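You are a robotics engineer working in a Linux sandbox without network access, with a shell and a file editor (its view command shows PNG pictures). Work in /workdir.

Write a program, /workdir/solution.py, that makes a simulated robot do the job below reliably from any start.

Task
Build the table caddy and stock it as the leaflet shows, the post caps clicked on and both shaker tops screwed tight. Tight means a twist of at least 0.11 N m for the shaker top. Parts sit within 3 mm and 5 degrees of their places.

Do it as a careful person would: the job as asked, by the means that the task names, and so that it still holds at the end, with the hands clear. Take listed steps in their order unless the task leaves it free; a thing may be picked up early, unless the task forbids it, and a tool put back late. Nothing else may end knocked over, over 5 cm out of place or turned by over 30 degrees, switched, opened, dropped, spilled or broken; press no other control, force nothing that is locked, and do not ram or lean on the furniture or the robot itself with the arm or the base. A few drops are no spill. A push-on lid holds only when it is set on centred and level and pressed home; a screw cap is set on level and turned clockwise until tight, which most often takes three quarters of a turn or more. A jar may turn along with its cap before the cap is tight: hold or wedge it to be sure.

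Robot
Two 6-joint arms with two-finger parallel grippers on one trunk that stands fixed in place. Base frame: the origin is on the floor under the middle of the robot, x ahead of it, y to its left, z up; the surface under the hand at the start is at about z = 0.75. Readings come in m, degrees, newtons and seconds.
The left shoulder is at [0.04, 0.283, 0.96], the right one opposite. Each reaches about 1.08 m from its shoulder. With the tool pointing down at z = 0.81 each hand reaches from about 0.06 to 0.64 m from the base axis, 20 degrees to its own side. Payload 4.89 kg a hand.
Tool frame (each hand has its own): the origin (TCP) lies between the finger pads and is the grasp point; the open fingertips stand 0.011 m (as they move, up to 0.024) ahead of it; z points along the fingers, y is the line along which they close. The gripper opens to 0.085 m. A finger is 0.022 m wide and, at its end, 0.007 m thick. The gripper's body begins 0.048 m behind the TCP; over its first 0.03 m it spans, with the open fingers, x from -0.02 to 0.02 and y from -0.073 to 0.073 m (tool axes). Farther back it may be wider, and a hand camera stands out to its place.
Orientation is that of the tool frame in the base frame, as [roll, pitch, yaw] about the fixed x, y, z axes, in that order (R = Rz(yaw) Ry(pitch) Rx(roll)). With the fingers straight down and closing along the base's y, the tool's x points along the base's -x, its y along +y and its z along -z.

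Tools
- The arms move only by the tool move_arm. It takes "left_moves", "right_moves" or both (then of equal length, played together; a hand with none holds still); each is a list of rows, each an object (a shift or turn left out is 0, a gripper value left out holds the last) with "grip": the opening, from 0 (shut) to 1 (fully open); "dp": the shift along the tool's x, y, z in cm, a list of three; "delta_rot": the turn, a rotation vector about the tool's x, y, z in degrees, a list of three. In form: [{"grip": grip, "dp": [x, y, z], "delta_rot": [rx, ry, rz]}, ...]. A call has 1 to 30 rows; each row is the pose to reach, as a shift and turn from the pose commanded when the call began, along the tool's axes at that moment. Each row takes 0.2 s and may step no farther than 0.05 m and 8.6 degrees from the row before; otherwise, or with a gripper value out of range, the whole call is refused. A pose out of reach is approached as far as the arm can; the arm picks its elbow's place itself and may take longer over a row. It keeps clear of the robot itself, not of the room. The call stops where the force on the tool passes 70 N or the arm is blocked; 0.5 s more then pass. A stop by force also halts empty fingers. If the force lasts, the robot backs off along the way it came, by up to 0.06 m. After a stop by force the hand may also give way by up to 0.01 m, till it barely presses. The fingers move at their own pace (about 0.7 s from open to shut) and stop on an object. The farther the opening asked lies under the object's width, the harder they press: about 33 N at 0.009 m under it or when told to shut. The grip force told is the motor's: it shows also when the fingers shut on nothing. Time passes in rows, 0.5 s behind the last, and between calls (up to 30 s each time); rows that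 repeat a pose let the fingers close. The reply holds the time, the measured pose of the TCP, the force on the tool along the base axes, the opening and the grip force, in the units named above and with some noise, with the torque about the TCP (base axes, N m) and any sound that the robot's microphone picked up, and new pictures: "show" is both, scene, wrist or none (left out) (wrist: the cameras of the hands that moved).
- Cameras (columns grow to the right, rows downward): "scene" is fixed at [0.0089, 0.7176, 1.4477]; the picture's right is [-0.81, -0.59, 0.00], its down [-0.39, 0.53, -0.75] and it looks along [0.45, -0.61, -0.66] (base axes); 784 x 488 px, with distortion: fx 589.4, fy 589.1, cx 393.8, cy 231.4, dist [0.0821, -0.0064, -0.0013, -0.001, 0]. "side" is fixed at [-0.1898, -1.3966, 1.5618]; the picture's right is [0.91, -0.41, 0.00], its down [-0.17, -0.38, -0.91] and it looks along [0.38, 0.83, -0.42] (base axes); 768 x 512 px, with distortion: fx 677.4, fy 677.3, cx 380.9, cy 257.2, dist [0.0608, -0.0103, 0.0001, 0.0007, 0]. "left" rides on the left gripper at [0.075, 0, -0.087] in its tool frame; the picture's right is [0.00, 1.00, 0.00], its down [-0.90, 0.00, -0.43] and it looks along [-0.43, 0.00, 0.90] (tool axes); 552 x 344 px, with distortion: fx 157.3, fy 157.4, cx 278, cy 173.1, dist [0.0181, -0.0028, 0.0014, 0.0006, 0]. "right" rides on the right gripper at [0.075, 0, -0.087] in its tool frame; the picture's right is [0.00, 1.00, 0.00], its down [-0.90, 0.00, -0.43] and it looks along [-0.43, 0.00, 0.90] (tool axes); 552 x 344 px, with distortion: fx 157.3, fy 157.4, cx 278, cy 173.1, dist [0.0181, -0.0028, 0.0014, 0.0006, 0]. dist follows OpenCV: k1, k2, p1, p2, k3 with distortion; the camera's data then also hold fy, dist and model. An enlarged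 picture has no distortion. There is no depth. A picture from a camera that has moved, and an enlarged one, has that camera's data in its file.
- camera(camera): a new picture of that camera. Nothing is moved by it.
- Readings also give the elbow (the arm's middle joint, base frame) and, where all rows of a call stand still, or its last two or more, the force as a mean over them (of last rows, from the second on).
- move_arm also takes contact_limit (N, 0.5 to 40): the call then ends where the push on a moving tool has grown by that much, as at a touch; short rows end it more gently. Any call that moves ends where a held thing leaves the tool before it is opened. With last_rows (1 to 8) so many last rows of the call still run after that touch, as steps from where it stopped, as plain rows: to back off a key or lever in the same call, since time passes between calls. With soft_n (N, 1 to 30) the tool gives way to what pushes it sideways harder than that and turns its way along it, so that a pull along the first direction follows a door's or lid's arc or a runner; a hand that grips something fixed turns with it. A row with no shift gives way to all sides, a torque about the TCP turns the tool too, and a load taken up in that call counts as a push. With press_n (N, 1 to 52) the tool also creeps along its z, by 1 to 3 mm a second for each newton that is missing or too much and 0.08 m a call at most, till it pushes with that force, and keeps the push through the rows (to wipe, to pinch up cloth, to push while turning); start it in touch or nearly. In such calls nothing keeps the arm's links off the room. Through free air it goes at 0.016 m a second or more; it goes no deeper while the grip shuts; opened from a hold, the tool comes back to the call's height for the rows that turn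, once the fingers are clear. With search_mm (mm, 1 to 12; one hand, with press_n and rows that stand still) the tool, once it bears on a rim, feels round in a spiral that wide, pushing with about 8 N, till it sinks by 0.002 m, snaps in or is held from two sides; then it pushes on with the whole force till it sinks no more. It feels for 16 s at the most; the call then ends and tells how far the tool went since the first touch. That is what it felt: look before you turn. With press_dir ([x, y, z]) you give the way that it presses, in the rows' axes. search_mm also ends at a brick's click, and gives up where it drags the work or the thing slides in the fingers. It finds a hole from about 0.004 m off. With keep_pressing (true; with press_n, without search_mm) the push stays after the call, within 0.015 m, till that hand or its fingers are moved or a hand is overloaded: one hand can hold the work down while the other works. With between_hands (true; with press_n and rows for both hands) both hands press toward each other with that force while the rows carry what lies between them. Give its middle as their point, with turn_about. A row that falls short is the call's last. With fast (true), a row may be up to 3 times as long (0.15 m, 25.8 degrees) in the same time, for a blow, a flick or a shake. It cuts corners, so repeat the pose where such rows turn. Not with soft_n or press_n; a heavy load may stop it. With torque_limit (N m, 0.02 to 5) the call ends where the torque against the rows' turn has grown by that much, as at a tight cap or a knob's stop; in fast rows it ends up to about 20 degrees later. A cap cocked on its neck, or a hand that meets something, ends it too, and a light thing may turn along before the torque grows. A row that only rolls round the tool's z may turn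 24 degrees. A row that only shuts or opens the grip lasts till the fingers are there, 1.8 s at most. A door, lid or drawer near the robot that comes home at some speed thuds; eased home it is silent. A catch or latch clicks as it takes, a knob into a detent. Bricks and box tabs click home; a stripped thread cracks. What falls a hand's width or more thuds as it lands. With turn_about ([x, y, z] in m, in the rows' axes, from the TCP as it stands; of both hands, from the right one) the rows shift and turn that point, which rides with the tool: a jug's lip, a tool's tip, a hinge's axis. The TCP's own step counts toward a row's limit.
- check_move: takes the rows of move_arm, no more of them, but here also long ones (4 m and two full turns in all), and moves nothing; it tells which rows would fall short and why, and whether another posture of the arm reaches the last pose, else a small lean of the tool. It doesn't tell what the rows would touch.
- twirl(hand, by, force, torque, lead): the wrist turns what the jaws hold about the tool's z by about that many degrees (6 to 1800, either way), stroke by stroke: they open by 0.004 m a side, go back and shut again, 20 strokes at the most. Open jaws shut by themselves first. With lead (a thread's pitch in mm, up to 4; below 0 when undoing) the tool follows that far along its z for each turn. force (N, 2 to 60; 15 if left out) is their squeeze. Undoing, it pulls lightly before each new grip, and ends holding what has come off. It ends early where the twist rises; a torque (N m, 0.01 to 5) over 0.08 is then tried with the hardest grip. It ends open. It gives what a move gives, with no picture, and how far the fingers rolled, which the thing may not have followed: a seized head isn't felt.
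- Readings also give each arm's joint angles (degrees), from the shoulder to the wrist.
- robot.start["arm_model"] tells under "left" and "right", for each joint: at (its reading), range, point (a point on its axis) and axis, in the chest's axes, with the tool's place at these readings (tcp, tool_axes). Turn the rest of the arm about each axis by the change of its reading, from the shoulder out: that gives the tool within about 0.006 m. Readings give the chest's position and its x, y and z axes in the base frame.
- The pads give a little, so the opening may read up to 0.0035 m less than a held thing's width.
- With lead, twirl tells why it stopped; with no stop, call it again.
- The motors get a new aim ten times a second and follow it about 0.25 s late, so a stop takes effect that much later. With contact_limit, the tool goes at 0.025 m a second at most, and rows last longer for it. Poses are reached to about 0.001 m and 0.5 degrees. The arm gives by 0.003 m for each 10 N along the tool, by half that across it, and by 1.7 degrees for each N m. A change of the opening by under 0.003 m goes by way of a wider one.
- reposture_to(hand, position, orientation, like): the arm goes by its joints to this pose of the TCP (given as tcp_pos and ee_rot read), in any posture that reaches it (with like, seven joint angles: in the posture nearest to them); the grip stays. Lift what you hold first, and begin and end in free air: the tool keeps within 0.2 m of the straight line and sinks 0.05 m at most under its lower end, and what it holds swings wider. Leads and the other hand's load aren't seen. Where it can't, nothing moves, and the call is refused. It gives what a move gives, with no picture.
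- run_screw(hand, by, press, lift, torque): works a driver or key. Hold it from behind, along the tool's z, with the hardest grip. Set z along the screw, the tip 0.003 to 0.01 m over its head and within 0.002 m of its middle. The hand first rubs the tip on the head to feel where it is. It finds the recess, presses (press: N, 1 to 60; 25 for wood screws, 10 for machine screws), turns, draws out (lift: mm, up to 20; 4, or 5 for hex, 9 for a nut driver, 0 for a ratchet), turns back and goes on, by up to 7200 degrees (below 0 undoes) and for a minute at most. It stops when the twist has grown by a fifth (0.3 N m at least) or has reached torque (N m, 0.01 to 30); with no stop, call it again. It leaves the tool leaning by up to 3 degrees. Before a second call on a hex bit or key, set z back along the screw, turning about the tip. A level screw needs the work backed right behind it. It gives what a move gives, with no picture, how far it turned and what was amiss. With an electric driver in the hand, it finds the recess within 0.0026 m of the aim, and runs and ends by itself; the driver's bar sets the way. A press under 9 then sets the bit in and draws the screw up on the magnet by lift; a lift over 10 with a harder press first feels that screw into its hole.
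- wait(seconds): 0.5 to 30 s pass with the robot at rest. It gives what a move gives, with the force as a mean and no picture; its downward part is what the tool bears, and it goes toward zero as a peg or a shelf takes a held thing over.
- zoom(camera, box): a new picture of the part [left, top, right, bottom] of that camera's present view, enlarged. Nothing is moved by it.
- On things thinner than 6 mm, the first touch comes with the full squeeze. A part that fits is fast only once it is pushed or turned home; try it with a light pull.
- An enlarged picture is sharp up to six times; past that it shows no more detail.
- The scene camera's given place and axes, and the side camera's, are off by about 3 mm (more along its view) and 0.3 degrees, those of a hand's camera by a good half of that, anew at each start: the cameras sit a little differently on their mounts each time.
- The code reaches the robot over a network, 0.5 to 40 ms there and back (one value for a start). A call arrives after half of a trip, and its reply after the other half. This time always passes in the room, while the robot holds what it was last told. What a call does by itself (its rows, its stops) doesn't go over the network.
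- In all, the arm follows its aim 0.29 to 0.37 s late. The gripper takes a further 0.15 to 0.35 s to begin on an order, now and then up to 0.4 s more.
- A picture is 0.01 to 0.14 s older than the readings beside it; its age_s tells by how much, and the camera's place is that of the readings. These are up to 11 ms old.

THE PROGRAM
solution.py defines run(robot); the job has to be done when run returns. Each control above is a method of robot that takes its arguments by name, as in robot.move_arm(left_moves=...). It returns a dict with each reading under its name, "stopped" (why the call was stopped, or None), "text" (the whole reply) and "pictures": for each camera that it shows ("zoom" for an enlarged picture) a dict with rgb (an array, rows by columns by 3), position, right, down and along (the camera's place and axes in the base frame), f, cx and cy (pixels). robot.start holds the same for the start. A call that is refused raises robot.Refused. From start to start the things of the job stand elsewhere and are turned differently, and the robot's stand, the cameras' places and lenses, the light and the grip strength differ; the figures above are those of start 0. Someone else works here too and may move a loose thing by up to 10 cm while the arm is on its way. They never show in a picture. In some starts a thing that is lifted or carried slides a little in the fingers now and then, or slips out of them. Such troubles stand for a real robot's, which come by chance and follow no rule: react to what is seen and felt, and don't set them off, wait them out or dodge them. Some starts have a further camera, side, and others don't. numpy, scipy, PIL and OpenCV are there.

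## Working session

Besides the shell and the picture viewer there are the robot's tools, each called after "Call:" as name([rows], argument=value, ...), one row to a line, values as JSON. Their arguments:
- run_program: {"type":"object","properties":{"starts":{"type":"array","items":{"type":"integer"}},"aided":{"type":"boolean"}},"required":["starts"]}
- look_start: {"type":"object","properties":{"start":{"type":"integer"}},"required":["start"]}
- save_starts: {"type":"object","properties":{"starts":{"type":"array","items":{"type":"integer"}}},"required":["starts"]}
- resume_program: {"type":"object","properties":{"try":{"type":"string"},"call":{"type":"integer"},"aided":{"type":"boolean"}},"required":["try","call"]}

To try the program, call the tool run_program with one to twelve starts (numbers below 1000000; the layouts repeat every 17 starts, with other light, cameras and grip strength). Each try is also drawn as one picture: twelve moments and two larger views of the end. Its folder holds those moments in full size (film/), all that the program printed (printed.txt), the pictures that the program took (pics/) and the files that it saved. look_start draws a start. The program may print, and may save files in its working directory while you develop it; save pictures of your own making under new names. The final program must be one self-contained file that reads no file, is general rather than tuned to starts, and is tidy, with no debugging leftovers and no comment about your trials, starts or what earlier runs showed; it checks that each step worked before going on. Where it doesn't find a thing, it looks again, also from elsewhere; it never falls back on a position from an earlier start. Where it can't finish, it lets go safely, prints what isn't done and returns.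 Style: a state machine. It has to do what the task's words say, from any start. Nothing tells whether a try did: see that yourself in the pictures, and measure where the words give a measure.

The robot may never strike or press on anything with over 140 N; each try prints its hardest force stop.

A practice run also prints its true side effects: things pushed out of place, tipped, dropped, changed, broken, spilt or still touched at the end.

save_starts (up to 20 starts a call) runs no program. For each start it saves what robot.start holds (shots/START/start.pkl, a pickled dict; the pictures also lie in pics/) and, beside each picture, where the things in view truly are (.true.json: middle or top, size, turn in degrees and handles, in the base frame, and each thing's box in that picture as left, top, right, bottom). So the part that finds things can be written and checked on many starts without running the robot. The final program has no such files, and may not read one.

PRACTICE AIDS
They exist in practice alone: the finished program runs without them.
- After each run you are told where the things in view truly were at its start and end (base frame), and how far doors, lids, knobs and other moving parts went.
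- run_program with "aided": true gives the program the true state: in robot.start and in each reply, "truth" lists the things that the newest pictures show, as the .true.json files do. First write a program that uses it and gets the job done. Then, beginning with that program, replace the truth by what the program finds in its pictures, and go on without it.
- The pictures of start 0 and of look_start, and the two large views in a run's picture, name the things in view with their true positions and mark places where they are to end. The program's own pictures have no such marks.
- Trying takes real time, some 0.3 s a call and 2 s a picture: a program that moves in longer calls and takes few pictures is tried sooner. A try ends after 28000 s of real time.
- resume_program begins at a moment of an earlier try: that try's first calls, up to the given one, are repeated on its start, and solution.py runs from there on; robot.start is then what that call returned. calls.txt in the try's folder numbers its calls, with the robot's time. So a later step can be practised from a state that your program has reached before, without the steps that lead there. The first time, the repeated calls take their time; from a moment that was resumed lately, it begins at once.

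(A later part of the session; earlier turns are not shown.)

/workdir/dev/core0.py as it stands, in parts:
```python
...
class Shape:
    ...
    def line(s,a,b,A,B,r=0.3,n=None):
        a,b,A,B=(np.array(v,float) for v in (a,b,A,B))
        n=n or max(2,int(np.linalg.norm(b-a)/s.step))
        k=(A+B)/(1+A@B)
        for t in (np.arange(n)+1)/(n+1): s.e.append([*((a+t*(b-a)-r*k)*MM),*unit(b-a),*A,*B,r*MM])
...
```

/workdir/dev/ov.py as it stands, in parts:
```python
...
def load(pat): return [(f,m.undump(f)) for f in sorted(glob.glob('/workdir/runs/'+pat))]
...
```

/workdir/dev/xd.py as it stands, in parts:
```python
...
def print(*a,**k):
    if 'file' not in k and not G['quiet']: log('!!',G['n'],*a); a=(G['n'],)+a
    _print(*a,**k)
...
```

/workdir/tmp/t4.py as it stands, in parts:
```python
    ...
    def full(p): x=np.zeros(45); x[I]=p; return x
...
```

```bash
cd /workdir; python3 - <<'EOF'
import pickle,cv2,numpy as np
ims=[]
for k in range(17):
    s=pickle.load(open(f'shots/{k}/start.pkl','rb'))
    p=s['pictures']; print(k,list(p),p['scene']['position'],p.get('side',{}).get('position'))
    im=cv2.resize(p['left']['rgb'],(414,258))[...,::-1].copy(); cv2.putText(im,str(k),(5,25),0,.9,(0,255,255),2); ims.append(im)
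ims+= [0*ims[0]]*3
cv2.imwrite('tmp/a.png',np.vstack([np.hstack(ims[i:i+4]) for i in range(0,20,4)]))
EOF
```

```text
0 ['scene', 'right', 'left', 'side'] [0.0089 0.7176 1.4477] [-0.1898 -1.3966  1.5618]
1 ['scene', 'right', 'left', 'side'] [ 0.0553 -1.2063  2.1245] [0.1061 0.1266 1.8325]
2 ['scene', 'right', 'left', 'side'] [ 0.9947 -0.4533  1.4515] [ 0.0049 -0.6801  1.1907]
3 ['scene', 'right', 'left', 'side'] [0.9604 0.3649 1.6258] [ 0.4652 -0.887   1.2633]
4 ['scene', 'right', 'left', 'side'] [ 0.9238 -0.4429  1.6534] [-0.0723 -0.7724  1.0994]
5 ['scene', 'right', 'left', 'side'] [-0.0377 -0.9539  1.588 ] [-0.308  -1.4191  1.3101]
6 ['scene', 'right', 'left', 'side'] [0.94   0.4486 1.6136] [-0.0535 -0.648   1.2627]
7 ['scene', 'right', 'left', 'side'] [0.8593 0.4657 1.6337] [-0.0489 -0.7848  1.1771]
8 ['scene', 'right', 'left', 'side'] [ 0.0467 -0.3067  1.6964] [ 0.3207 -0.8017  1.1557]
9 ['scene', 'right', 'left', 'side'] [-0.068   0.7172  1.3879] [ 0.1919 -0.7652  1.2814]
10 ['scene', 'right', 'left', 'side'] [0.9729 0.4276 1.5555] [-0.0432 -0.8363  1.2198]
11 ['scene', 'right', 'left', 'side'] [ 0.9186 -0.3802  1.646 ] [-0.0141 -0.6809  1.211 ]
12 ['scene', 'right', 'left', 'side'] [ 0.0935 -0.7033  1.3677] [ 0.101  -1.5563  1.3656]
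13 ['scene', 'right', 'left', 'side'] [ 0.0661 -0.6984  1.4383] [-0.2357 -1.4228  1.5412]
14 ['scene', 'right', 'left', 'side'] [1.041  0.4436 1.6749] [ 0.1718 -0.8063  1.2302]
15 ['scene', 'right', 'left', 'side'] [0.976  0.6318 1.4617] [ 0.1314 -0.8495  1.2683]
16 ['scene', 'right', 'left', 'side'] [0.8754 0.5266 1.5627] [-0.1199 -1.0448  1.3943]
```

View /workdir/tmp/a.png

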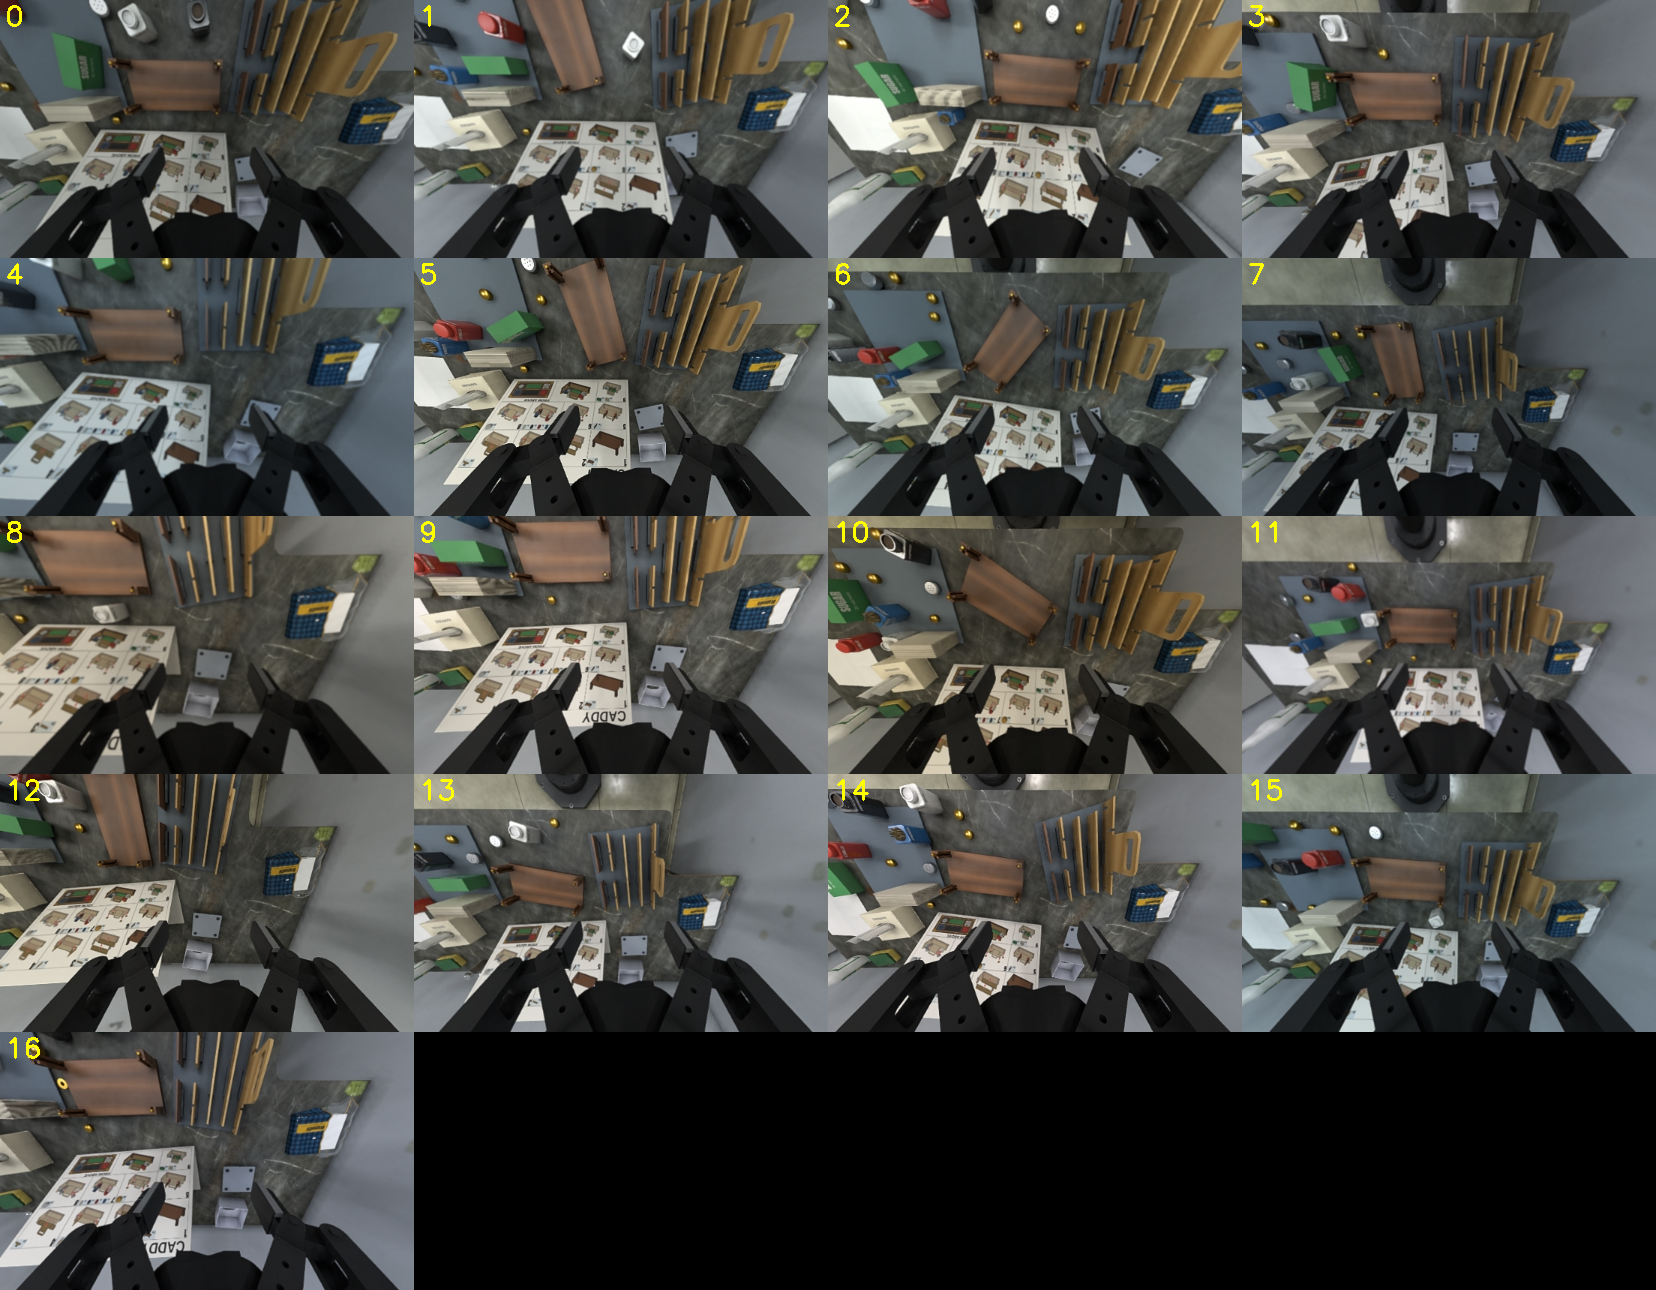

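```bash
cd /workdir; cat > tmp/w2.py <<'EOF'
import pickle,cv2,numpy as np,sys
ims=[]
side=sys.argv[1]
for k in range(17):
    s=pickle.load(open(f'shots/{k}/start.pkl','rb')); p=s['pictures'][side]
    xs=np.arange(1.2,.15,-.004); ys=np.arange(1.0,.3,-.004) if side=='left' else np.arange(-.3,-1.0,-.004)
    P=np.stack([*np.meshgrid(xs,ys,indexing='ij'),np.full((len(xs),len(ys)),.75)],-1)-p['position']
    z=P@np.array(p['along']); u=P@np.array(p['right'])/z; v=P@np.array(p['down'])/z; r2=u*u+v*v; d=1+.018*r2-.0028*r2*r2
    im=cv2.remap(p['rgb'],np.where((z>0)&(r2<6),u*d*p['f']+p['cx'],-9).astype('f'),(v*d*p['f']+p['cy']).astype('f'),1)[...,::-1].copy()
    im=cv2.resize(im,None,fx=1.4,fy=1.4)
    for y in (.7,.75,.8): c=int(((1.0-y) if side=='left' else (y-.3))/.004*1.4); cv2.line(im,(c,0),(c,999),(0,0,255),1)
    for x in (.9,1.): c=int((1.2-x)/.004*1.4); cv2.line(im,(0,c),(999,c),(0,0,255),1)
    cv2.putText(im,str(k),(5,25),0,.9,(0,255,255),2); ims.append(im)
ims+= [0*ims[0]]
cv2.imwrite('tmp/a.png' if side=='left' else 'tmp/b.png',np.vstack([np.hstack(ims[i:i+6]) for i in range(0,18,6)]))
EOF
python3 tmp/w2.py left; python3 tmp/w2.py right
```

```text
(no output)
```

View /workdir/tmp/a.png

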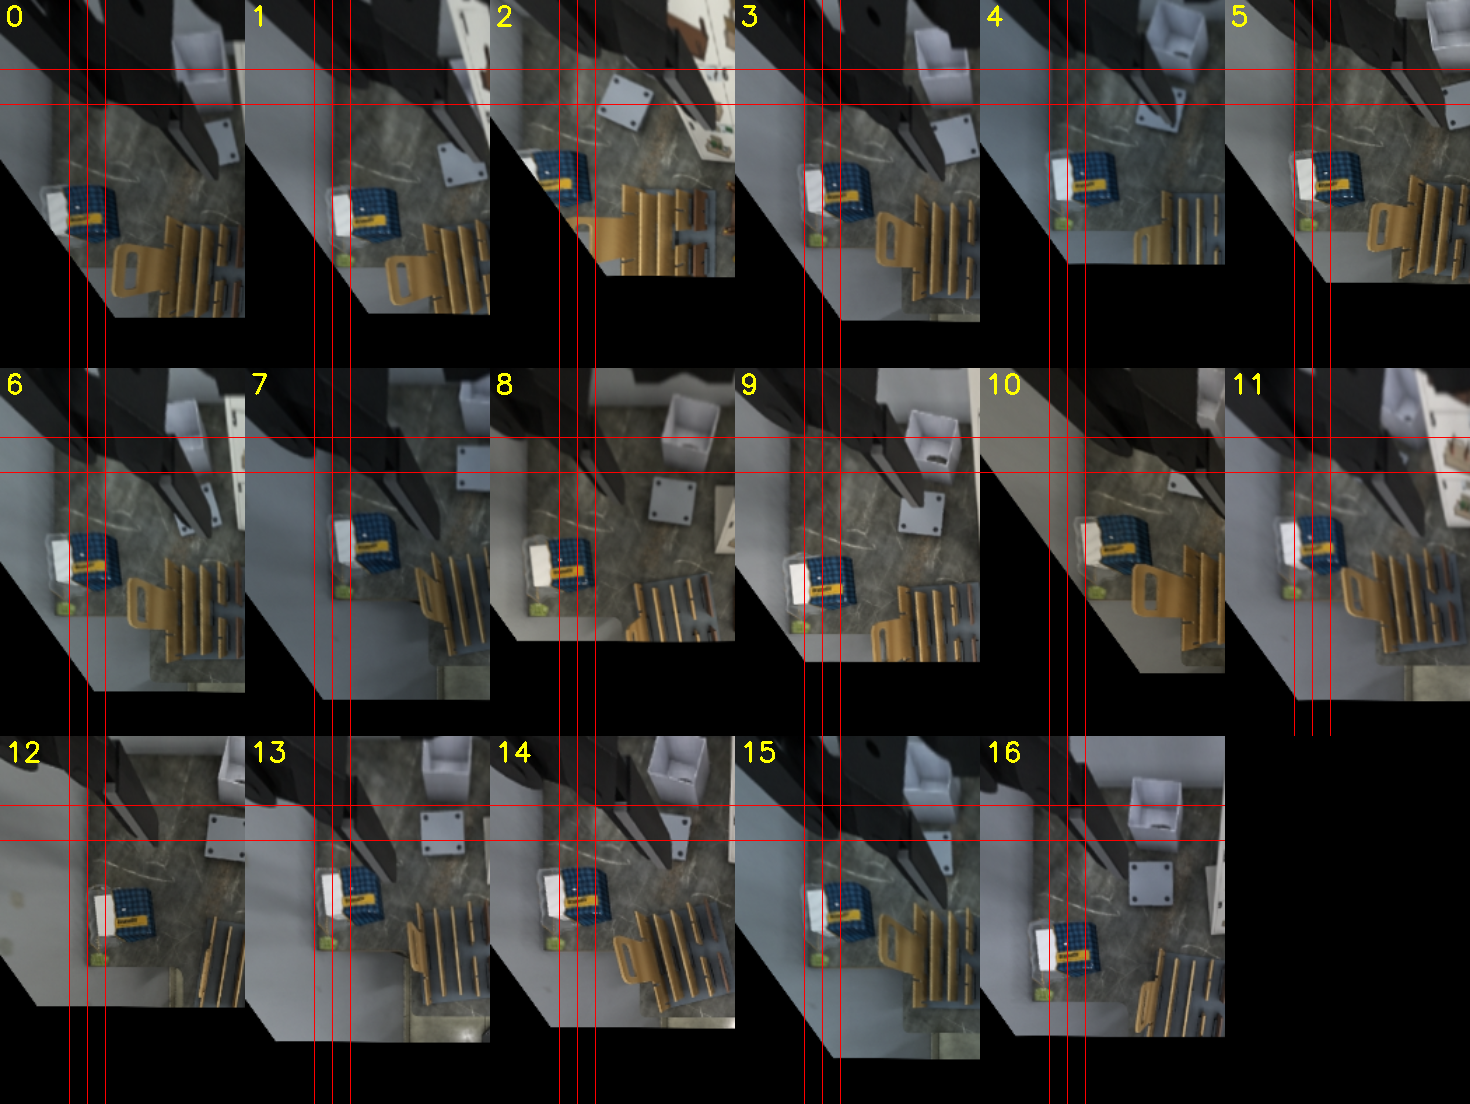

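View /workdir/tmp/b.png

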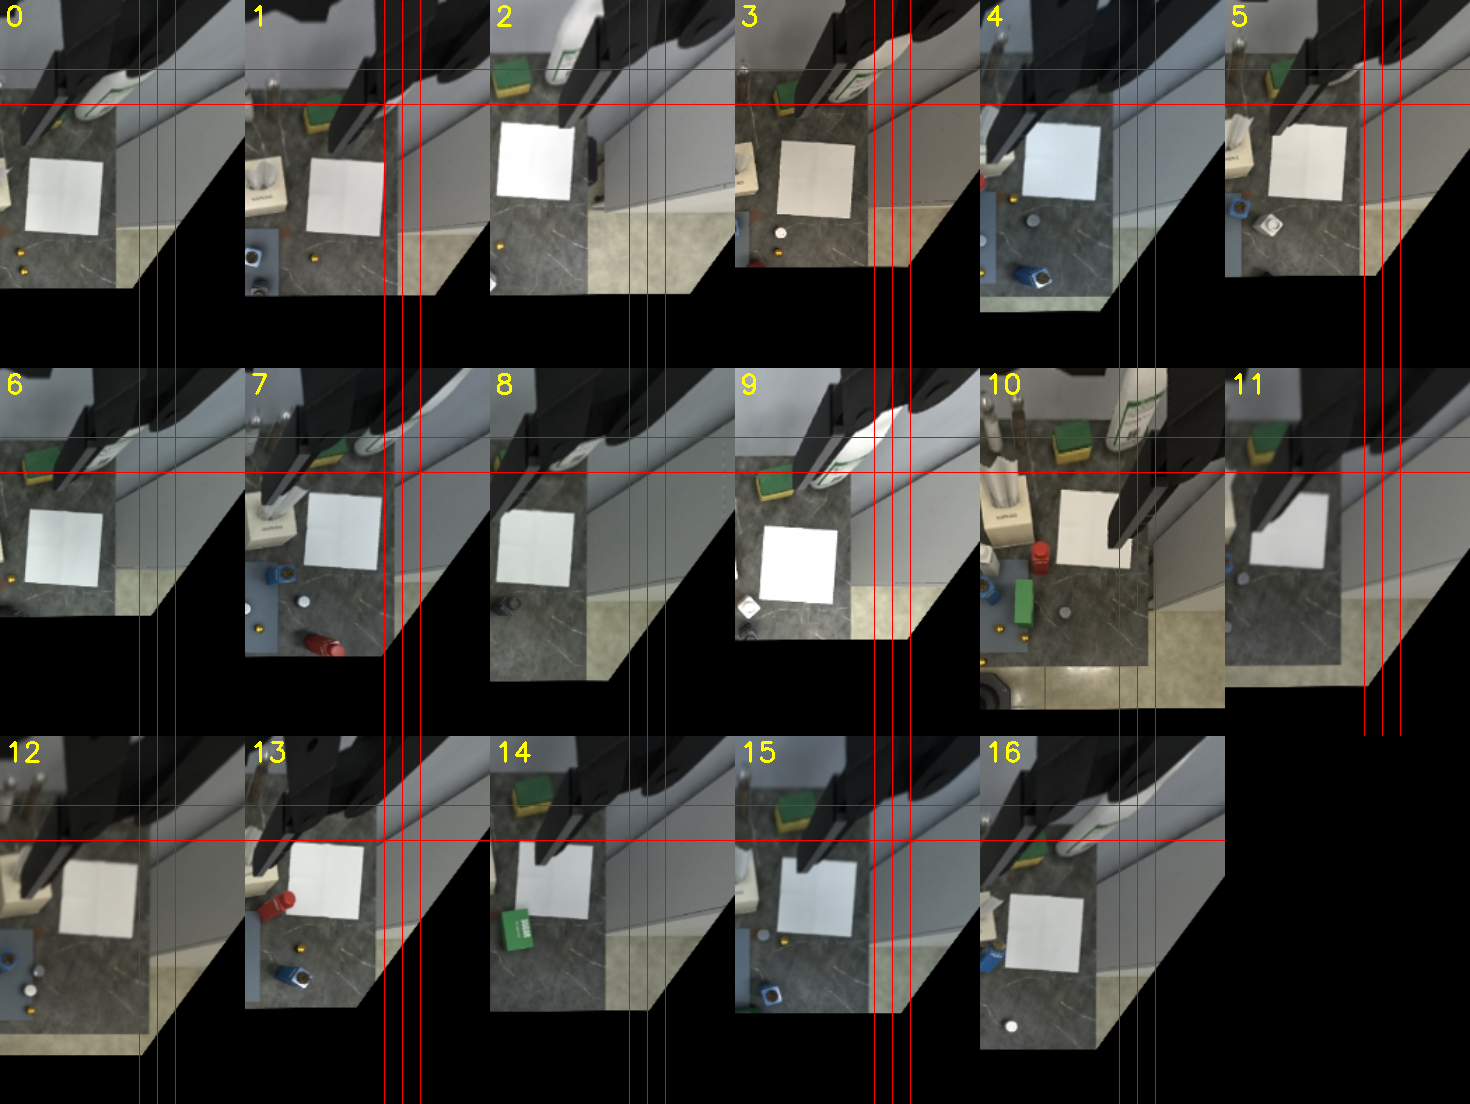

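```bash
cd /workdir; python3 - <<'EOF'
import pickle,cv2,numpy as np
ims=[]
for k,c in [(0,'side'),(5,'side'),(12,'side'),(0,'scene'),(9,'scene'),(8,'scene'),(15,'scene'),(10,'scene'),(2,'right')]:
    s=pickle.load(open(f'shots/{k}/start.pkl','rb'))
    im=cv2.resize(s['pictures'][c]['rgb'],(560,360))[...,::-1].copy(); cv2.putText(im,str(k),(5,25),0,.9,(0,255,255),2); ims.append(im)
cv2.imwrite('tmp/a.png',np.vstack([np.hstack(ims[i:i+3]) for i in range(0,9,3)]))
EOF
grep -v "^    " runs/043_start38/log.txt | cut -c1-150 | grep -v "^== .* \(choose\|carry\)" | sed -n 1,140p
```

```text
== 0 survey 0s real 0 cpu 1 
 > detect base 0.73(613 81 t0)
 > 89 calibrate BASE sup 0.61 n 7286 d=(-2.9 -0.6 3.4) r=(0.0 0.0 0.1) (612.6 83.8 749.8) yaw -89.9 tilt 0.0 
 > detect rack 0.72(520 365 t0)
 > detect mat 0.87(519 -210 t180)
 > detect sugar carton 1.06(436 73 t1) 0.58(740 -46 t52) 0.47(788 231 t31) 0.31(776 113 t32)
 > detect napkin wad 1.06(625 -146 t1) 0.58(517 -718 t36) 0.56(734 -248 t33) 0.50(439 -718 t28) 0.48(729 -330 t18)
 > detect chilli pot 0.97(640 -258 t1) 0.72(461 -35 t0) 0.66(414 -420 t1) 0.59(522 -173 t1) 0.34(757 -12 t39)
 > detect toothpick pot 0.82(415 -421 t1) 0.69(461 -35 t1) 0.58(523 -175 t2) 0.40(748 -95 t60)
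 > detect salt pot 1.10(461 -36 t1) 0.40(753 39 t112) 0.33(751 -122 t108) 0.30(790 269 t65) 0.30(775 176 t57)
 > detect pepper pot 0.68(523 -175 t0) 0.31(755 -60 t85)
 > detect shaker top 1.09(566 -441 t179) 0.99(510 -292 t4) 0.54(634 -603 t79) 0.53(644 -445 t78) 0.50(764 269 t68) 0.34(746 48 t29)
 > detect post cap 1.20(423 -293 t2) 1.19(456 186 t7) 1.17(630 -389 t0) 1.13(386 -8 t3) 0.48(725 -88 t69) 0.36(752 -2 t3)
== 89 count 100s real 183 cpu 39 
 > 93 study CARTON sup 0.71 n 207 d=(-0.1 0.4 -2.3) r=(0.5 -1.2 0.2) (435.2 72.4 749.5) yaw 14.4 tilt 0.1 col 0.99
 > 97 study CAP sup 0.79 n 126 d=(0.6 -0.2 -2.1) r=(-3.8 -6.0 5.3) (455.4 186.3 749.2) yaw 54.0 tilt 0.0 col 0.95
 > 101 study PICKS sup 0.63 n 246 d=(0.1 0.8 -0.6) r=(0.4 0.6 -0.0) (415.1 -420.1 750.6) yaw 24.4 tilt 0.2 col 0.35
 > 105 study TOP sup 0.74 n 264 d=(-0.9 0.1 16.6) r=(11.0 178.9 -0.5) (566.3 -440.7 749.9) yaw 97.8 tilt 0.0 col 0.80
 > 109 study CAP sup 0.77 n 125 d=(0.4 0.3 -0.3) r=(0.4 0.0 13.3) (630.6 -388.3 750.1) yaw 31.7 tilt 0.0 col 0.94
 > 113 study CHILLI sup 0.60 n 297 d=(0.6 0.0 -0.3) r=(-0.5 -0.4 -1.8) (640.3 -258.0 758.1) yaw -56.3 tilt 0.1 col 0.80
 > 117 study WAD sup 0.71 n 255 d=(-0.5 -0.1 0.9) r=(-0.5 0.6 0.4) (625.2 -145.7 758.1) yaw -90.1 tilt 0.1 col 0.91
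 > 121 study PEPPER sup 0.59 n 322 d=(-0.5 0.6 1.1) r=(-0.2 -0.1 89.3) (523.5 -174.9 757.9) yaw -36.1 tilt 0.2 col 0.62
 > 125 study SALT sup 0.80 n 330 d=(-0.3 -1.1 0.7) r=(-0.8 0.1 -1.3) (461.4 -34.9 750.8) yaw 162.9 tilt 0.1 col 0.92
 > 129 study CAP sup 0.88 n 128 d=(-0.2 -0.5 -0.5) r=(0.6 4.2 134.0) (386.0 -7.7 750.0) yaw -147.3 tilt 0.0 col 0.93
 > 133 study CAP sup 0.83 n 127 d=(0.1 -0.7 0.3) r=(0.2 2.5 93.0) (423.4 -293.2 758.1) yaw 153.7 tilt 0.0 col 0.95
 > 137 study TOP sup 0.75 n 263 d=(0.8 1.0 -0.2) r=(2.5 -2.8 -7.7) (510.3 -291.1 758.3) yaw -35.7 tilt 0.0 col 0.78
== 137 take 175s real 247 cpu 45 long board
 > 141 study LONG sup 0.92 n 288 d=(-0.1 0.4 -0.3) r=(0.2 0.0 -0.0) (520.3 365.1 757.0) yaw -0.0 tilt 0.2 col 0.68
 > seize long board left cost 3.3 open 19 tool (520.3 364.9 812.4) yaw 180.0 tilt 179.8 grasp (0.0 0.0 55.4) yaw 180.0 tilt 180.0
 > 143 still_there LONG sup 0.99 n 50 d=(0.0 0.3 -0.0) r=(-0.0 -0.0 0.0) (520.3 365.4 757.0) yaw -0.0 tilt 0.2 
== 148 fit 201s real 276 cpu 46 long board
 > 151 refit_base BASE sup 0.72 n 692 d=(-0.4 0.4 0.1) r=(0.0 0.0 -0.0) (613.0 84.2 749.9) yaw -89.9 tilt 0.0 
 > 153 refit_load LONG sup 0.80 n 189 d=(-0.6 -0.1 1.8) r=(0.4 -0.3 0.0) (667.8 84.2 860.1) yaw -89.8 tilt 0.6 
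== 174 take 234s real 339 cpu 47 long board
 > 178 study LONG sup 0.89 n 179 d=(-0.6 0.1 0.3) r=(0.0 -0.0 0.1) (519.8 407.8 757.6) yaw 0.0 tilt 0.0 col 0.88
 > seize long board left cost 4.2 open 19 tool (593.8 407.8 813.0) yaw -180.0 tilt 180.0 grasp (74.0 0.0 55.4) yaw 180.0 tilt 180.0
 > 180 still_there LONG sup 0.98 n 44 d=(-0.1 0.2 -0.0) r=(-0.0 0.0 -0.1) (519.7 408.0 757.6) yaw -0.1 tilt 0.0 
== 186 fit 266s real 395 cpu 49 long board
 > 189 refit_base BASE sup 0.59 n 650 d=(0.1 -0.4 0.1) r=(-0.0 0.0 0.2) (612.7 84.1 750.0) yaw -89.7 tilt 0.0 
 > 191 refit_load LONG sup 0.81 n 224 d=(0.2 0.3 0.4) r=(0.4 -0.1 0.0) (559.1 84.5 857.0) yaw -89.7 tilt 0.3 
== 212 inspect 301s real 458 cpu 50 
 > 218 refit_base BASE sup 0.65 n 1168 d=(-0.2 0.0 -0.2) r=(-0.0 -0.0 -0.0) (612.7 84.3 749.8) yaw -89.8 tilt 0.0 
 > 218 examine LONG sup 0.97 n 356 d=(-0.4 0.2 -0.5) r=(-0.1 -0.1 0.1) (667.3 84.9 767.4) yaw -89.7 tilt 0.1 
 > 218 examine LONG sup 0.96 n 393 d=(0.7 -0.0 -0.3) r=(-0.0 -0.0 0.1) (558.1 83.3 767.5) yaw -89.6 tilt 0.0 
== 218 take 307s real 464 cpu 50 end board
 > 222 study END sup 0.81 n 218 d=(-0.4 0.2 0.1) r=(-0.1 -0.0 0.0) (452.0 321.9 757.4) yaw 0.0 tilt 0.1 col 0.81
 > seize end board left cost 2.6 open 19 tool (452.0 322.0 812.8) yaw -180.0 tilt 179.9 grasp (0.0 0.0 55.4) yaw 180.0 tilt 180.0
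 > 224 still_there END sup 0.81 n 104 d=(-0.2 -0.0 0.0) r=(-0.1 -0.0 -0.2) (451.8 321.8 757.4) yaw -0.2 tilt 0.2 
== 229 fit 330s real 481 cpu 52 end board
 > 233 refit_base BASE sup 0.65 n 687 d=(0.3 0.6 0.0) r=(0.0 -0.0 0.1) (613.3 84.0 749.9) yaw -89.7 tilt 0.0 
 > 235 refit_load END sup 0.80 n 126 d=(0.1 0.4 0.2) r=(0.1 -0.0 0.2) (612.9 -29.3 857.3) yaw 0.6 tilt 0.3 
== 251 take 369s real 523 cpu 60 end board
 > 255 study END sup 0.79 n 188 d=(-0.3 0.1 0.2) r=(-0.0 -0.0 0.1) (588.0 321.8 757.5) yaw 0.1 tilt 0.0 col 0.78
 > seize end board left cost 2.6 open 19 tool (588.0 321.8 812.9) yaw -179.9 tilt 180.0 grasp (0.0 0.0 55.4) yaw 180.0 tilt 180.0
 > 257 still_there END sup 0.88 n 66 d=(-0.2 -0.1 0.0) r=(0.0 -0.0 -0.1) (587.9 321.7 757.5) yaw 0.0 tilt 0.0 
== 262 fit 388s real 538 cpu 61 end board
 > 265 refit_base BASE sup 0.63 n 789 d=(0.4 0.2 0.0) r=(0.0 -0.0 0.2) (613.5 83.6 749.9) yaw -89.4 tilt 0.0 
 > 267 refit_load END sup 0.82 n 152 d=(0.5 0.3 0.5) r=(-0.0 0.2 0.2) (615.0 198.7 856.4) yaw 0.4 tilt 0.4 
== 283 inspect 414s real 564 cpu 62 
 > 289 refit_base BASE sup 0.56 n 1175 d=(0.2 -0.7 -0.0) r=(0.0 -0.0 -0.1) (612.8 83.5 749.9) yaw -89.6 tilt 0.0 
 > 289 examine END sup 0.94 n 196 d=(0.3 0.1 -0.3) r=(0.0 -0.0 -0.3) (614.0 -30.5 767.6) yaw 0.1 tilt 0.0 
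 > 289 examine END sup 0.69 n 170 d=(0.5 -0.1 0.0) r=(0.1 0.0 0.1) (612.5 197.3 767.9) yaw 0.5 tilt 0.1 
== 289 take 419s real 568 cpu 62 handle
 > 293 study HANDLE sup 0.73 n 609 d=(-0.6 -0.5 0.4) r=(-0.0 -0.0 0.1) (519.8 450.1 757.6) yaw 0.0 tilt 0.0 col 0.87
 > seize handle left cost 3.1 open 19 tool (519.8 450.2 888.0) yaw -180.0 tilt 180.0 grasp (0.0 0.0 130.4) yaw 180.0 tilt 180.0
 > 295 still_there HANDLE sup 0.95 n 115 d=(0.6 0.2 0.0) r=(-0.1 -0.0 -0.0) (520.5 450.3 757.6) yaw 0.0 tilt 0.1 
== 300 fit 440s real 584 cpu 63 handle
 > 303 refit_base BASE sup 0.60 n 474 d=(-0.1 1.1 0.0) r=(0.0 0.0 0.1) (613.9 83.6 749.9) yaw -89.5 tilt 0.0 
 > 305 refit_load HANDLE sup 0.75 n 443 d=(0.1 0.6 -0.3) r=(0.2 -0.2 0.2) (611.8 83.7 851.9) yaw -89.2 tilt 0.2 
== 329 inspect 476s real 622 cpu 64 
 > 336 refit_base BASE sup 0.65 n 864 d=(-0.5 -1.0 -0.1) r=(-0.0 -0.0 -0.1) (612.9 84.1 749.8) yaw -89.5 tilt 0.0 
 > 336 examine HANDLE sup 0.66 n 824 d=(1.0 0.4 -0.2) r=(-0.1 -0.1 0.1) (613.4 83.1 767.6) yaw -89.4 tilt 0.1 
== 336 take 484s real 629 cpu 65 divider
 > 340 study DIVIDER sup 0.76 n 217 d=(-0.3 -0.1 -0.1) r=(-0.0 -0.0 0.2) (452.1 278.5 757.2) yaw 0.1 tilt 0.0 col 0.63
 > seize divider left cost 2.8 open 19 tool (477.9 278.6 814.4) yaw -179.9 tilt 160.0 grasp (25.8 0.0 57.3) yaw 180.0 tilt 160.0
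 > 342 still_there DIVIDER sup 0.79 n 44 d=(0.0 0.1 -0.0) r=(0.1 -0.0 -0.0) (452.1 278.6 757.1) yaw 0.1 tilt 0.0 
== 347 fit 504s real 646 cpu 66 divider
 > 350 refit_base BASE sup 0.54 n 685 d=(0.8 -0.0 0.1) r=(-0.0 -0.0 -0.0) (612.9 83.3 749.9) yaw -89.6 tilt 0.0 
 > 352 refit_load DIVIDER sup 0.74 n 151 d=(0.5 0.2 0.5) r=(0.2 -0.1 -0.0) (613.2 26.1 935.9) yaw 0.3 tilt 0.2 
== 378 take 547s real 690 cpu 66 divider
 > 382 study DIVIDER sup 0.83 n 160 d=(-0.6 -0.2 0.2) r=(0.0 -0.0 0.1) (587.7 278.5 757.5) yaw 0.1 tilt 0.0 col 0.53
 > seize divider left cost 2.9 open 19 tool (561.9 278.4 814.7) yaw -179.9 tilt 160.0 grasp (25.8 0.0 57.3) yaw 0.0 tilt 160.0
 > 384 still_there DIVIDER sup 0.84 n 86 d=(0.3 0.2 0.0) r=(-0.0 -0.0 -0.1) (588.0 278.6 757.5) yaw -0.0 tilt 0.0 
== 389 fit 567s real 704 cpu 67 divider
 > 392 refit_base BASE sup 0.55 n 864 d=(-0.3 -0.1 0.1) r=(-0.0 -0.0 0.0) (612.9 83.6 750.0) yaw -89.6 tilt 0.0 
 > 394 refit_load DIVIDER sup 0.76 n 146 d=(-0.7 -0.3 0.4) r=(-0.2 0.2 0.1) (612.7 138.7 936.6) yaw -179.5 tilt 0.2 
== 420 inspect 607s real 742 cpu 68 
 > 426 refit_base BASE sup 0.57 n 986 d=(-0.1 -0.0 -0.0) r=(0.0 0.0 0.0) (612.9 83.7 749.9) yaw -89.6 tilt 0.0 
 > 426 examine DIVIDER sup 0.88 n 121 d=(-0.5 -0.4 -0.3) r=(-0.0 0.0 0.7) (612.8 24.8 767.7) yaw 1.1 tilt 0.1 
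 > 426 examine DIVIDER sup 0.75 n 296 d=(-1.2 -1.2 0.4) r=(-0.1 0.0 -0.1) (611.2 141.0 768.3) yaw 0.4 tilt 0.1 
== 426 take 613s real 747 cpu 69 post cap
 > seize post cap right cost 2.9 open 38 tool (423.4 -293.2 788.7) yaw 138.7 tilt 180.0 grasp (0.0 0.0 30.7) yaw 180.0 tilt 180.0
 > 428 still_there CAP sup 0.92 n 63 d=(0.2 0.1 0.0) r=(-0.0 -0.0 0.0) (423.1 -293.2 758.1) yaw 153.8 tilt 0.0 
== 434 fit 631s real 763 cpu 70 post cap
 > 435 still_there BASE sup 0.62 n 133 d=(-0.0 0.4 0.0) r=(-0.1 -0.0 -0.1) (613.3 83.7 749.9) yaw -89.7 tilt 0.1 
 > 436 refit_load CAP sup 0.80 n 45 d=(-0.6 0.0 0.6) r=(0.0 0.9 -0.0) (558.8 198.3 854.6) yaw 30.4 tilt 1.0 
!! sound 442 heard: snap
== 445 take 646s real 776 cpu 70 post cap
 > seize post cap left cost 2.9 open 38 tool (455.5 186.3 779.9) yaw 39.0 tilt 180.0 grasp (0.0 0.0 30.7) yaw 180.0 tilt 180.0
 > 448 still_there CAP sup 0.82 n 64 d=(0.0 0.0 0.0) r=(-0.0 -0.0 0.5) (455.4 186.3 749.3) yaw 54.6 tilt 0.0 
== 453 fit 667s real 791 cpu 71 post cap
 > 454 still_there BASE sup 0.53 n 248 d=(0.1 -0.6 0.0) r=(-0.1 0.0 0.4) (612.2 83.6 750.0) yaw -89.2 tilt 0.1 
 > 455 refit_load CAP sup 0.75 n 53 d=(-0.4 -0.1 0.8) r=(-0.2 0.4 0.0) (665.3 197.6 860.4) yaw -104.6 tilt 0.0 
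!! sound 461 heard: snap
== 464 take 682s real 807 cpu 71 post cap
 > seize post cap right cost 2.9 open 38 tool (630.6 -388.3 780.7) yaw -148.3 tilt 180.0 grasp (0.0 0.0 30.7) yaw 180.0 tilt 180.0
 > 466 still_there CAP sup 0.90 n 63 d=(0.1 0.1 0.0) r=(0.0 0.0 -0.0) (630.6 -388.2 750.1) yaw 31.7 tilt 0.0 
!! 470 Trouble: the post cap slipped out of the fingers.
== 470 recover 692s real 814 cpu 71 post cap
== 474 take 698s real 818 cpu 71 post cap
 > 478 study CAP sup 0.87 n 126 d=(-1.0 -1.4 -11.2) r=(0.1 0.2 -18.0) (631.0 -391.0 750.1) yaw 13.8 tilt 0.0 col 0.94
 > seize post cap right cost 2.6 open 38 tool (631.0 -391.0 780.8) yaw -151.2 tilt 180.0 grasp (0.0 0.0 30.7) yaw 180.0 tilt 180.0
 > 480 still_there CAP sup 0.91 n 63 d=(0.3 -0.0 0.0) r=(-0.0 0.0 -0.0) (631.3 -390.9 750.1) yaw 13.8 tilt 0.0 
== 485 fit 717s real 835 cpu 73 post cap
 > 488 refit_base BASE sup 0.63 n 466 d=(-0.9 0.5 -0.0) r=(-0.0 -0.0 0.0) (613.4 84.7 749.9) yaw -89.6 tilt 0.0 
 > 490 refit_load CAP sup 0.70 n 101 d=(-0.1 -0.2 0.1) r=(-0.0 0.2 -0.0) (559.9 -31.2 859.7) yaw 105.3 tilt 0.2 
!! sound 496 heard: snap
== 499 take 733s real 853 cpu 73 post cap
 > seize post cap right cost 2.6 open 38 tool (386.0 -7.7 780.7) yaw -72.3 tilt 180.0 grasp (0.0 0.0 30.7) yaw 180.0 tilt 180.0
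 > 502 still_there CAP sup 0.92 n 63 d=(-0.2 -0.2 0.0) r=(0.0 -0.0 -0.1) (386.0 -7.5 750.0) yaw -147.4 tilt 0.1 
== 507 fit 752s real 867 cpu 74 post cap
 > 508 still_there BASE sup 0.50 n 234 d=(-0.5 0.8 -0.0) r=(0.0 -0.0 -0.3) (614.2 85.2 749.9) yaw -89.8 tilt 0.1 
 > 509 refit_load CAP sup 0.89 n 45 d=(-0.0 -0.3 0.9) r=(0.0 0.6 -0.0) (669.5 -30.2 858.3) yaw 135.4 tilt 0.7 
!! sound 515 heard: snap
== 518 inspect 767s real 884 cpu 74 
 > 524 refit_base BASE sup 0.53 n 688 d=(0.4 -0.1 -0.0) r=(0.0 0.0 -0.0) (613.3 84.3 749.9) yaw -89.6 tilt 0.0 
 > 524 examine DIVIDER sup 0.92 n 99 d=(-0.6 -0.3 -0.2) r=(-0.0 0.0 0.5) (613.1 25.5 767.7) yaw 0.9 tilt 0.1 
 > 524 examine DIVIDER sup 0.81 n 285 d=(-1.1 -1.2 -0.1) r=(-0.0 -0.0 -0.0) (611.8 141.6 767.8) yaw 0.4 tilt 0.1 
== 524 take 773s real 890 cpu 75 salt pot
 > seize salt pot right cost 3.7 open 55 tool (461.5 -35.1 830.3) yaw -17.1 tilt 179.9 grasp (0.0 0.0 79.6) yaw 180.0 tilt 180.0
 > 526 still_there SALT sup 0.85 n 155 d=(0.4 0.2 -0.1) r=(0.1 -0.1 -0.0) (461.0 -35.0 750.7) yaw 162.8 tilt 0.2 
== 532 fit 793s real 908 cpu 76 salt pot
 > 533 still_there BASE sup 0.44 n 90 d=(0.0 3.6 -0.0) r=(0.0 0.0 1.3) (616.9 84.3 749.9) yaw -88.3 tilt 0.0 
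 > 534 refit_load SALT sup 0.82 n 132 d=(0.3 -0.1 -0.0) r=(-0.0 0.1 -0.1) (584.0 169.7 922.5) yaw 90.2 tilt 0.1 
== 545 take 814s real 954 cpu 76 chilli pot
 > seize chilli pot right cost 4.3 open 55 tool (640.3 -258.2 837.7) yaw -56.3 tilt 179.9 grasp (0.0 0.0 79.6) yaw 180.0 tilt 180.0
 > 547 still_there CHILLI sup 0.66 n 132 d=(-0.5 -0.2 0.1) r=(-0.0 -0.0 -0.1) (639.9 -257.7 758.2) yaw -56.4 tilt 0.1 
== 552 fit 832s real 990 cpu 77 chilli pot
 > 553 still_there BASE sup 0.56 n 115 d=(0.5 1.2 0.0) r=(0.0 0.0 0.5) (614.6 83.9 749.9) yaw -89.1 tilt 0.0 
 > 554 refit_load CHILLI sup 0.51 n 120 d=(0.9 0.4 -2.7) r=(0.7 1.3 -0.2) (637.7 172.5 921.4) yaw -179.8 tilt 1.6 
```

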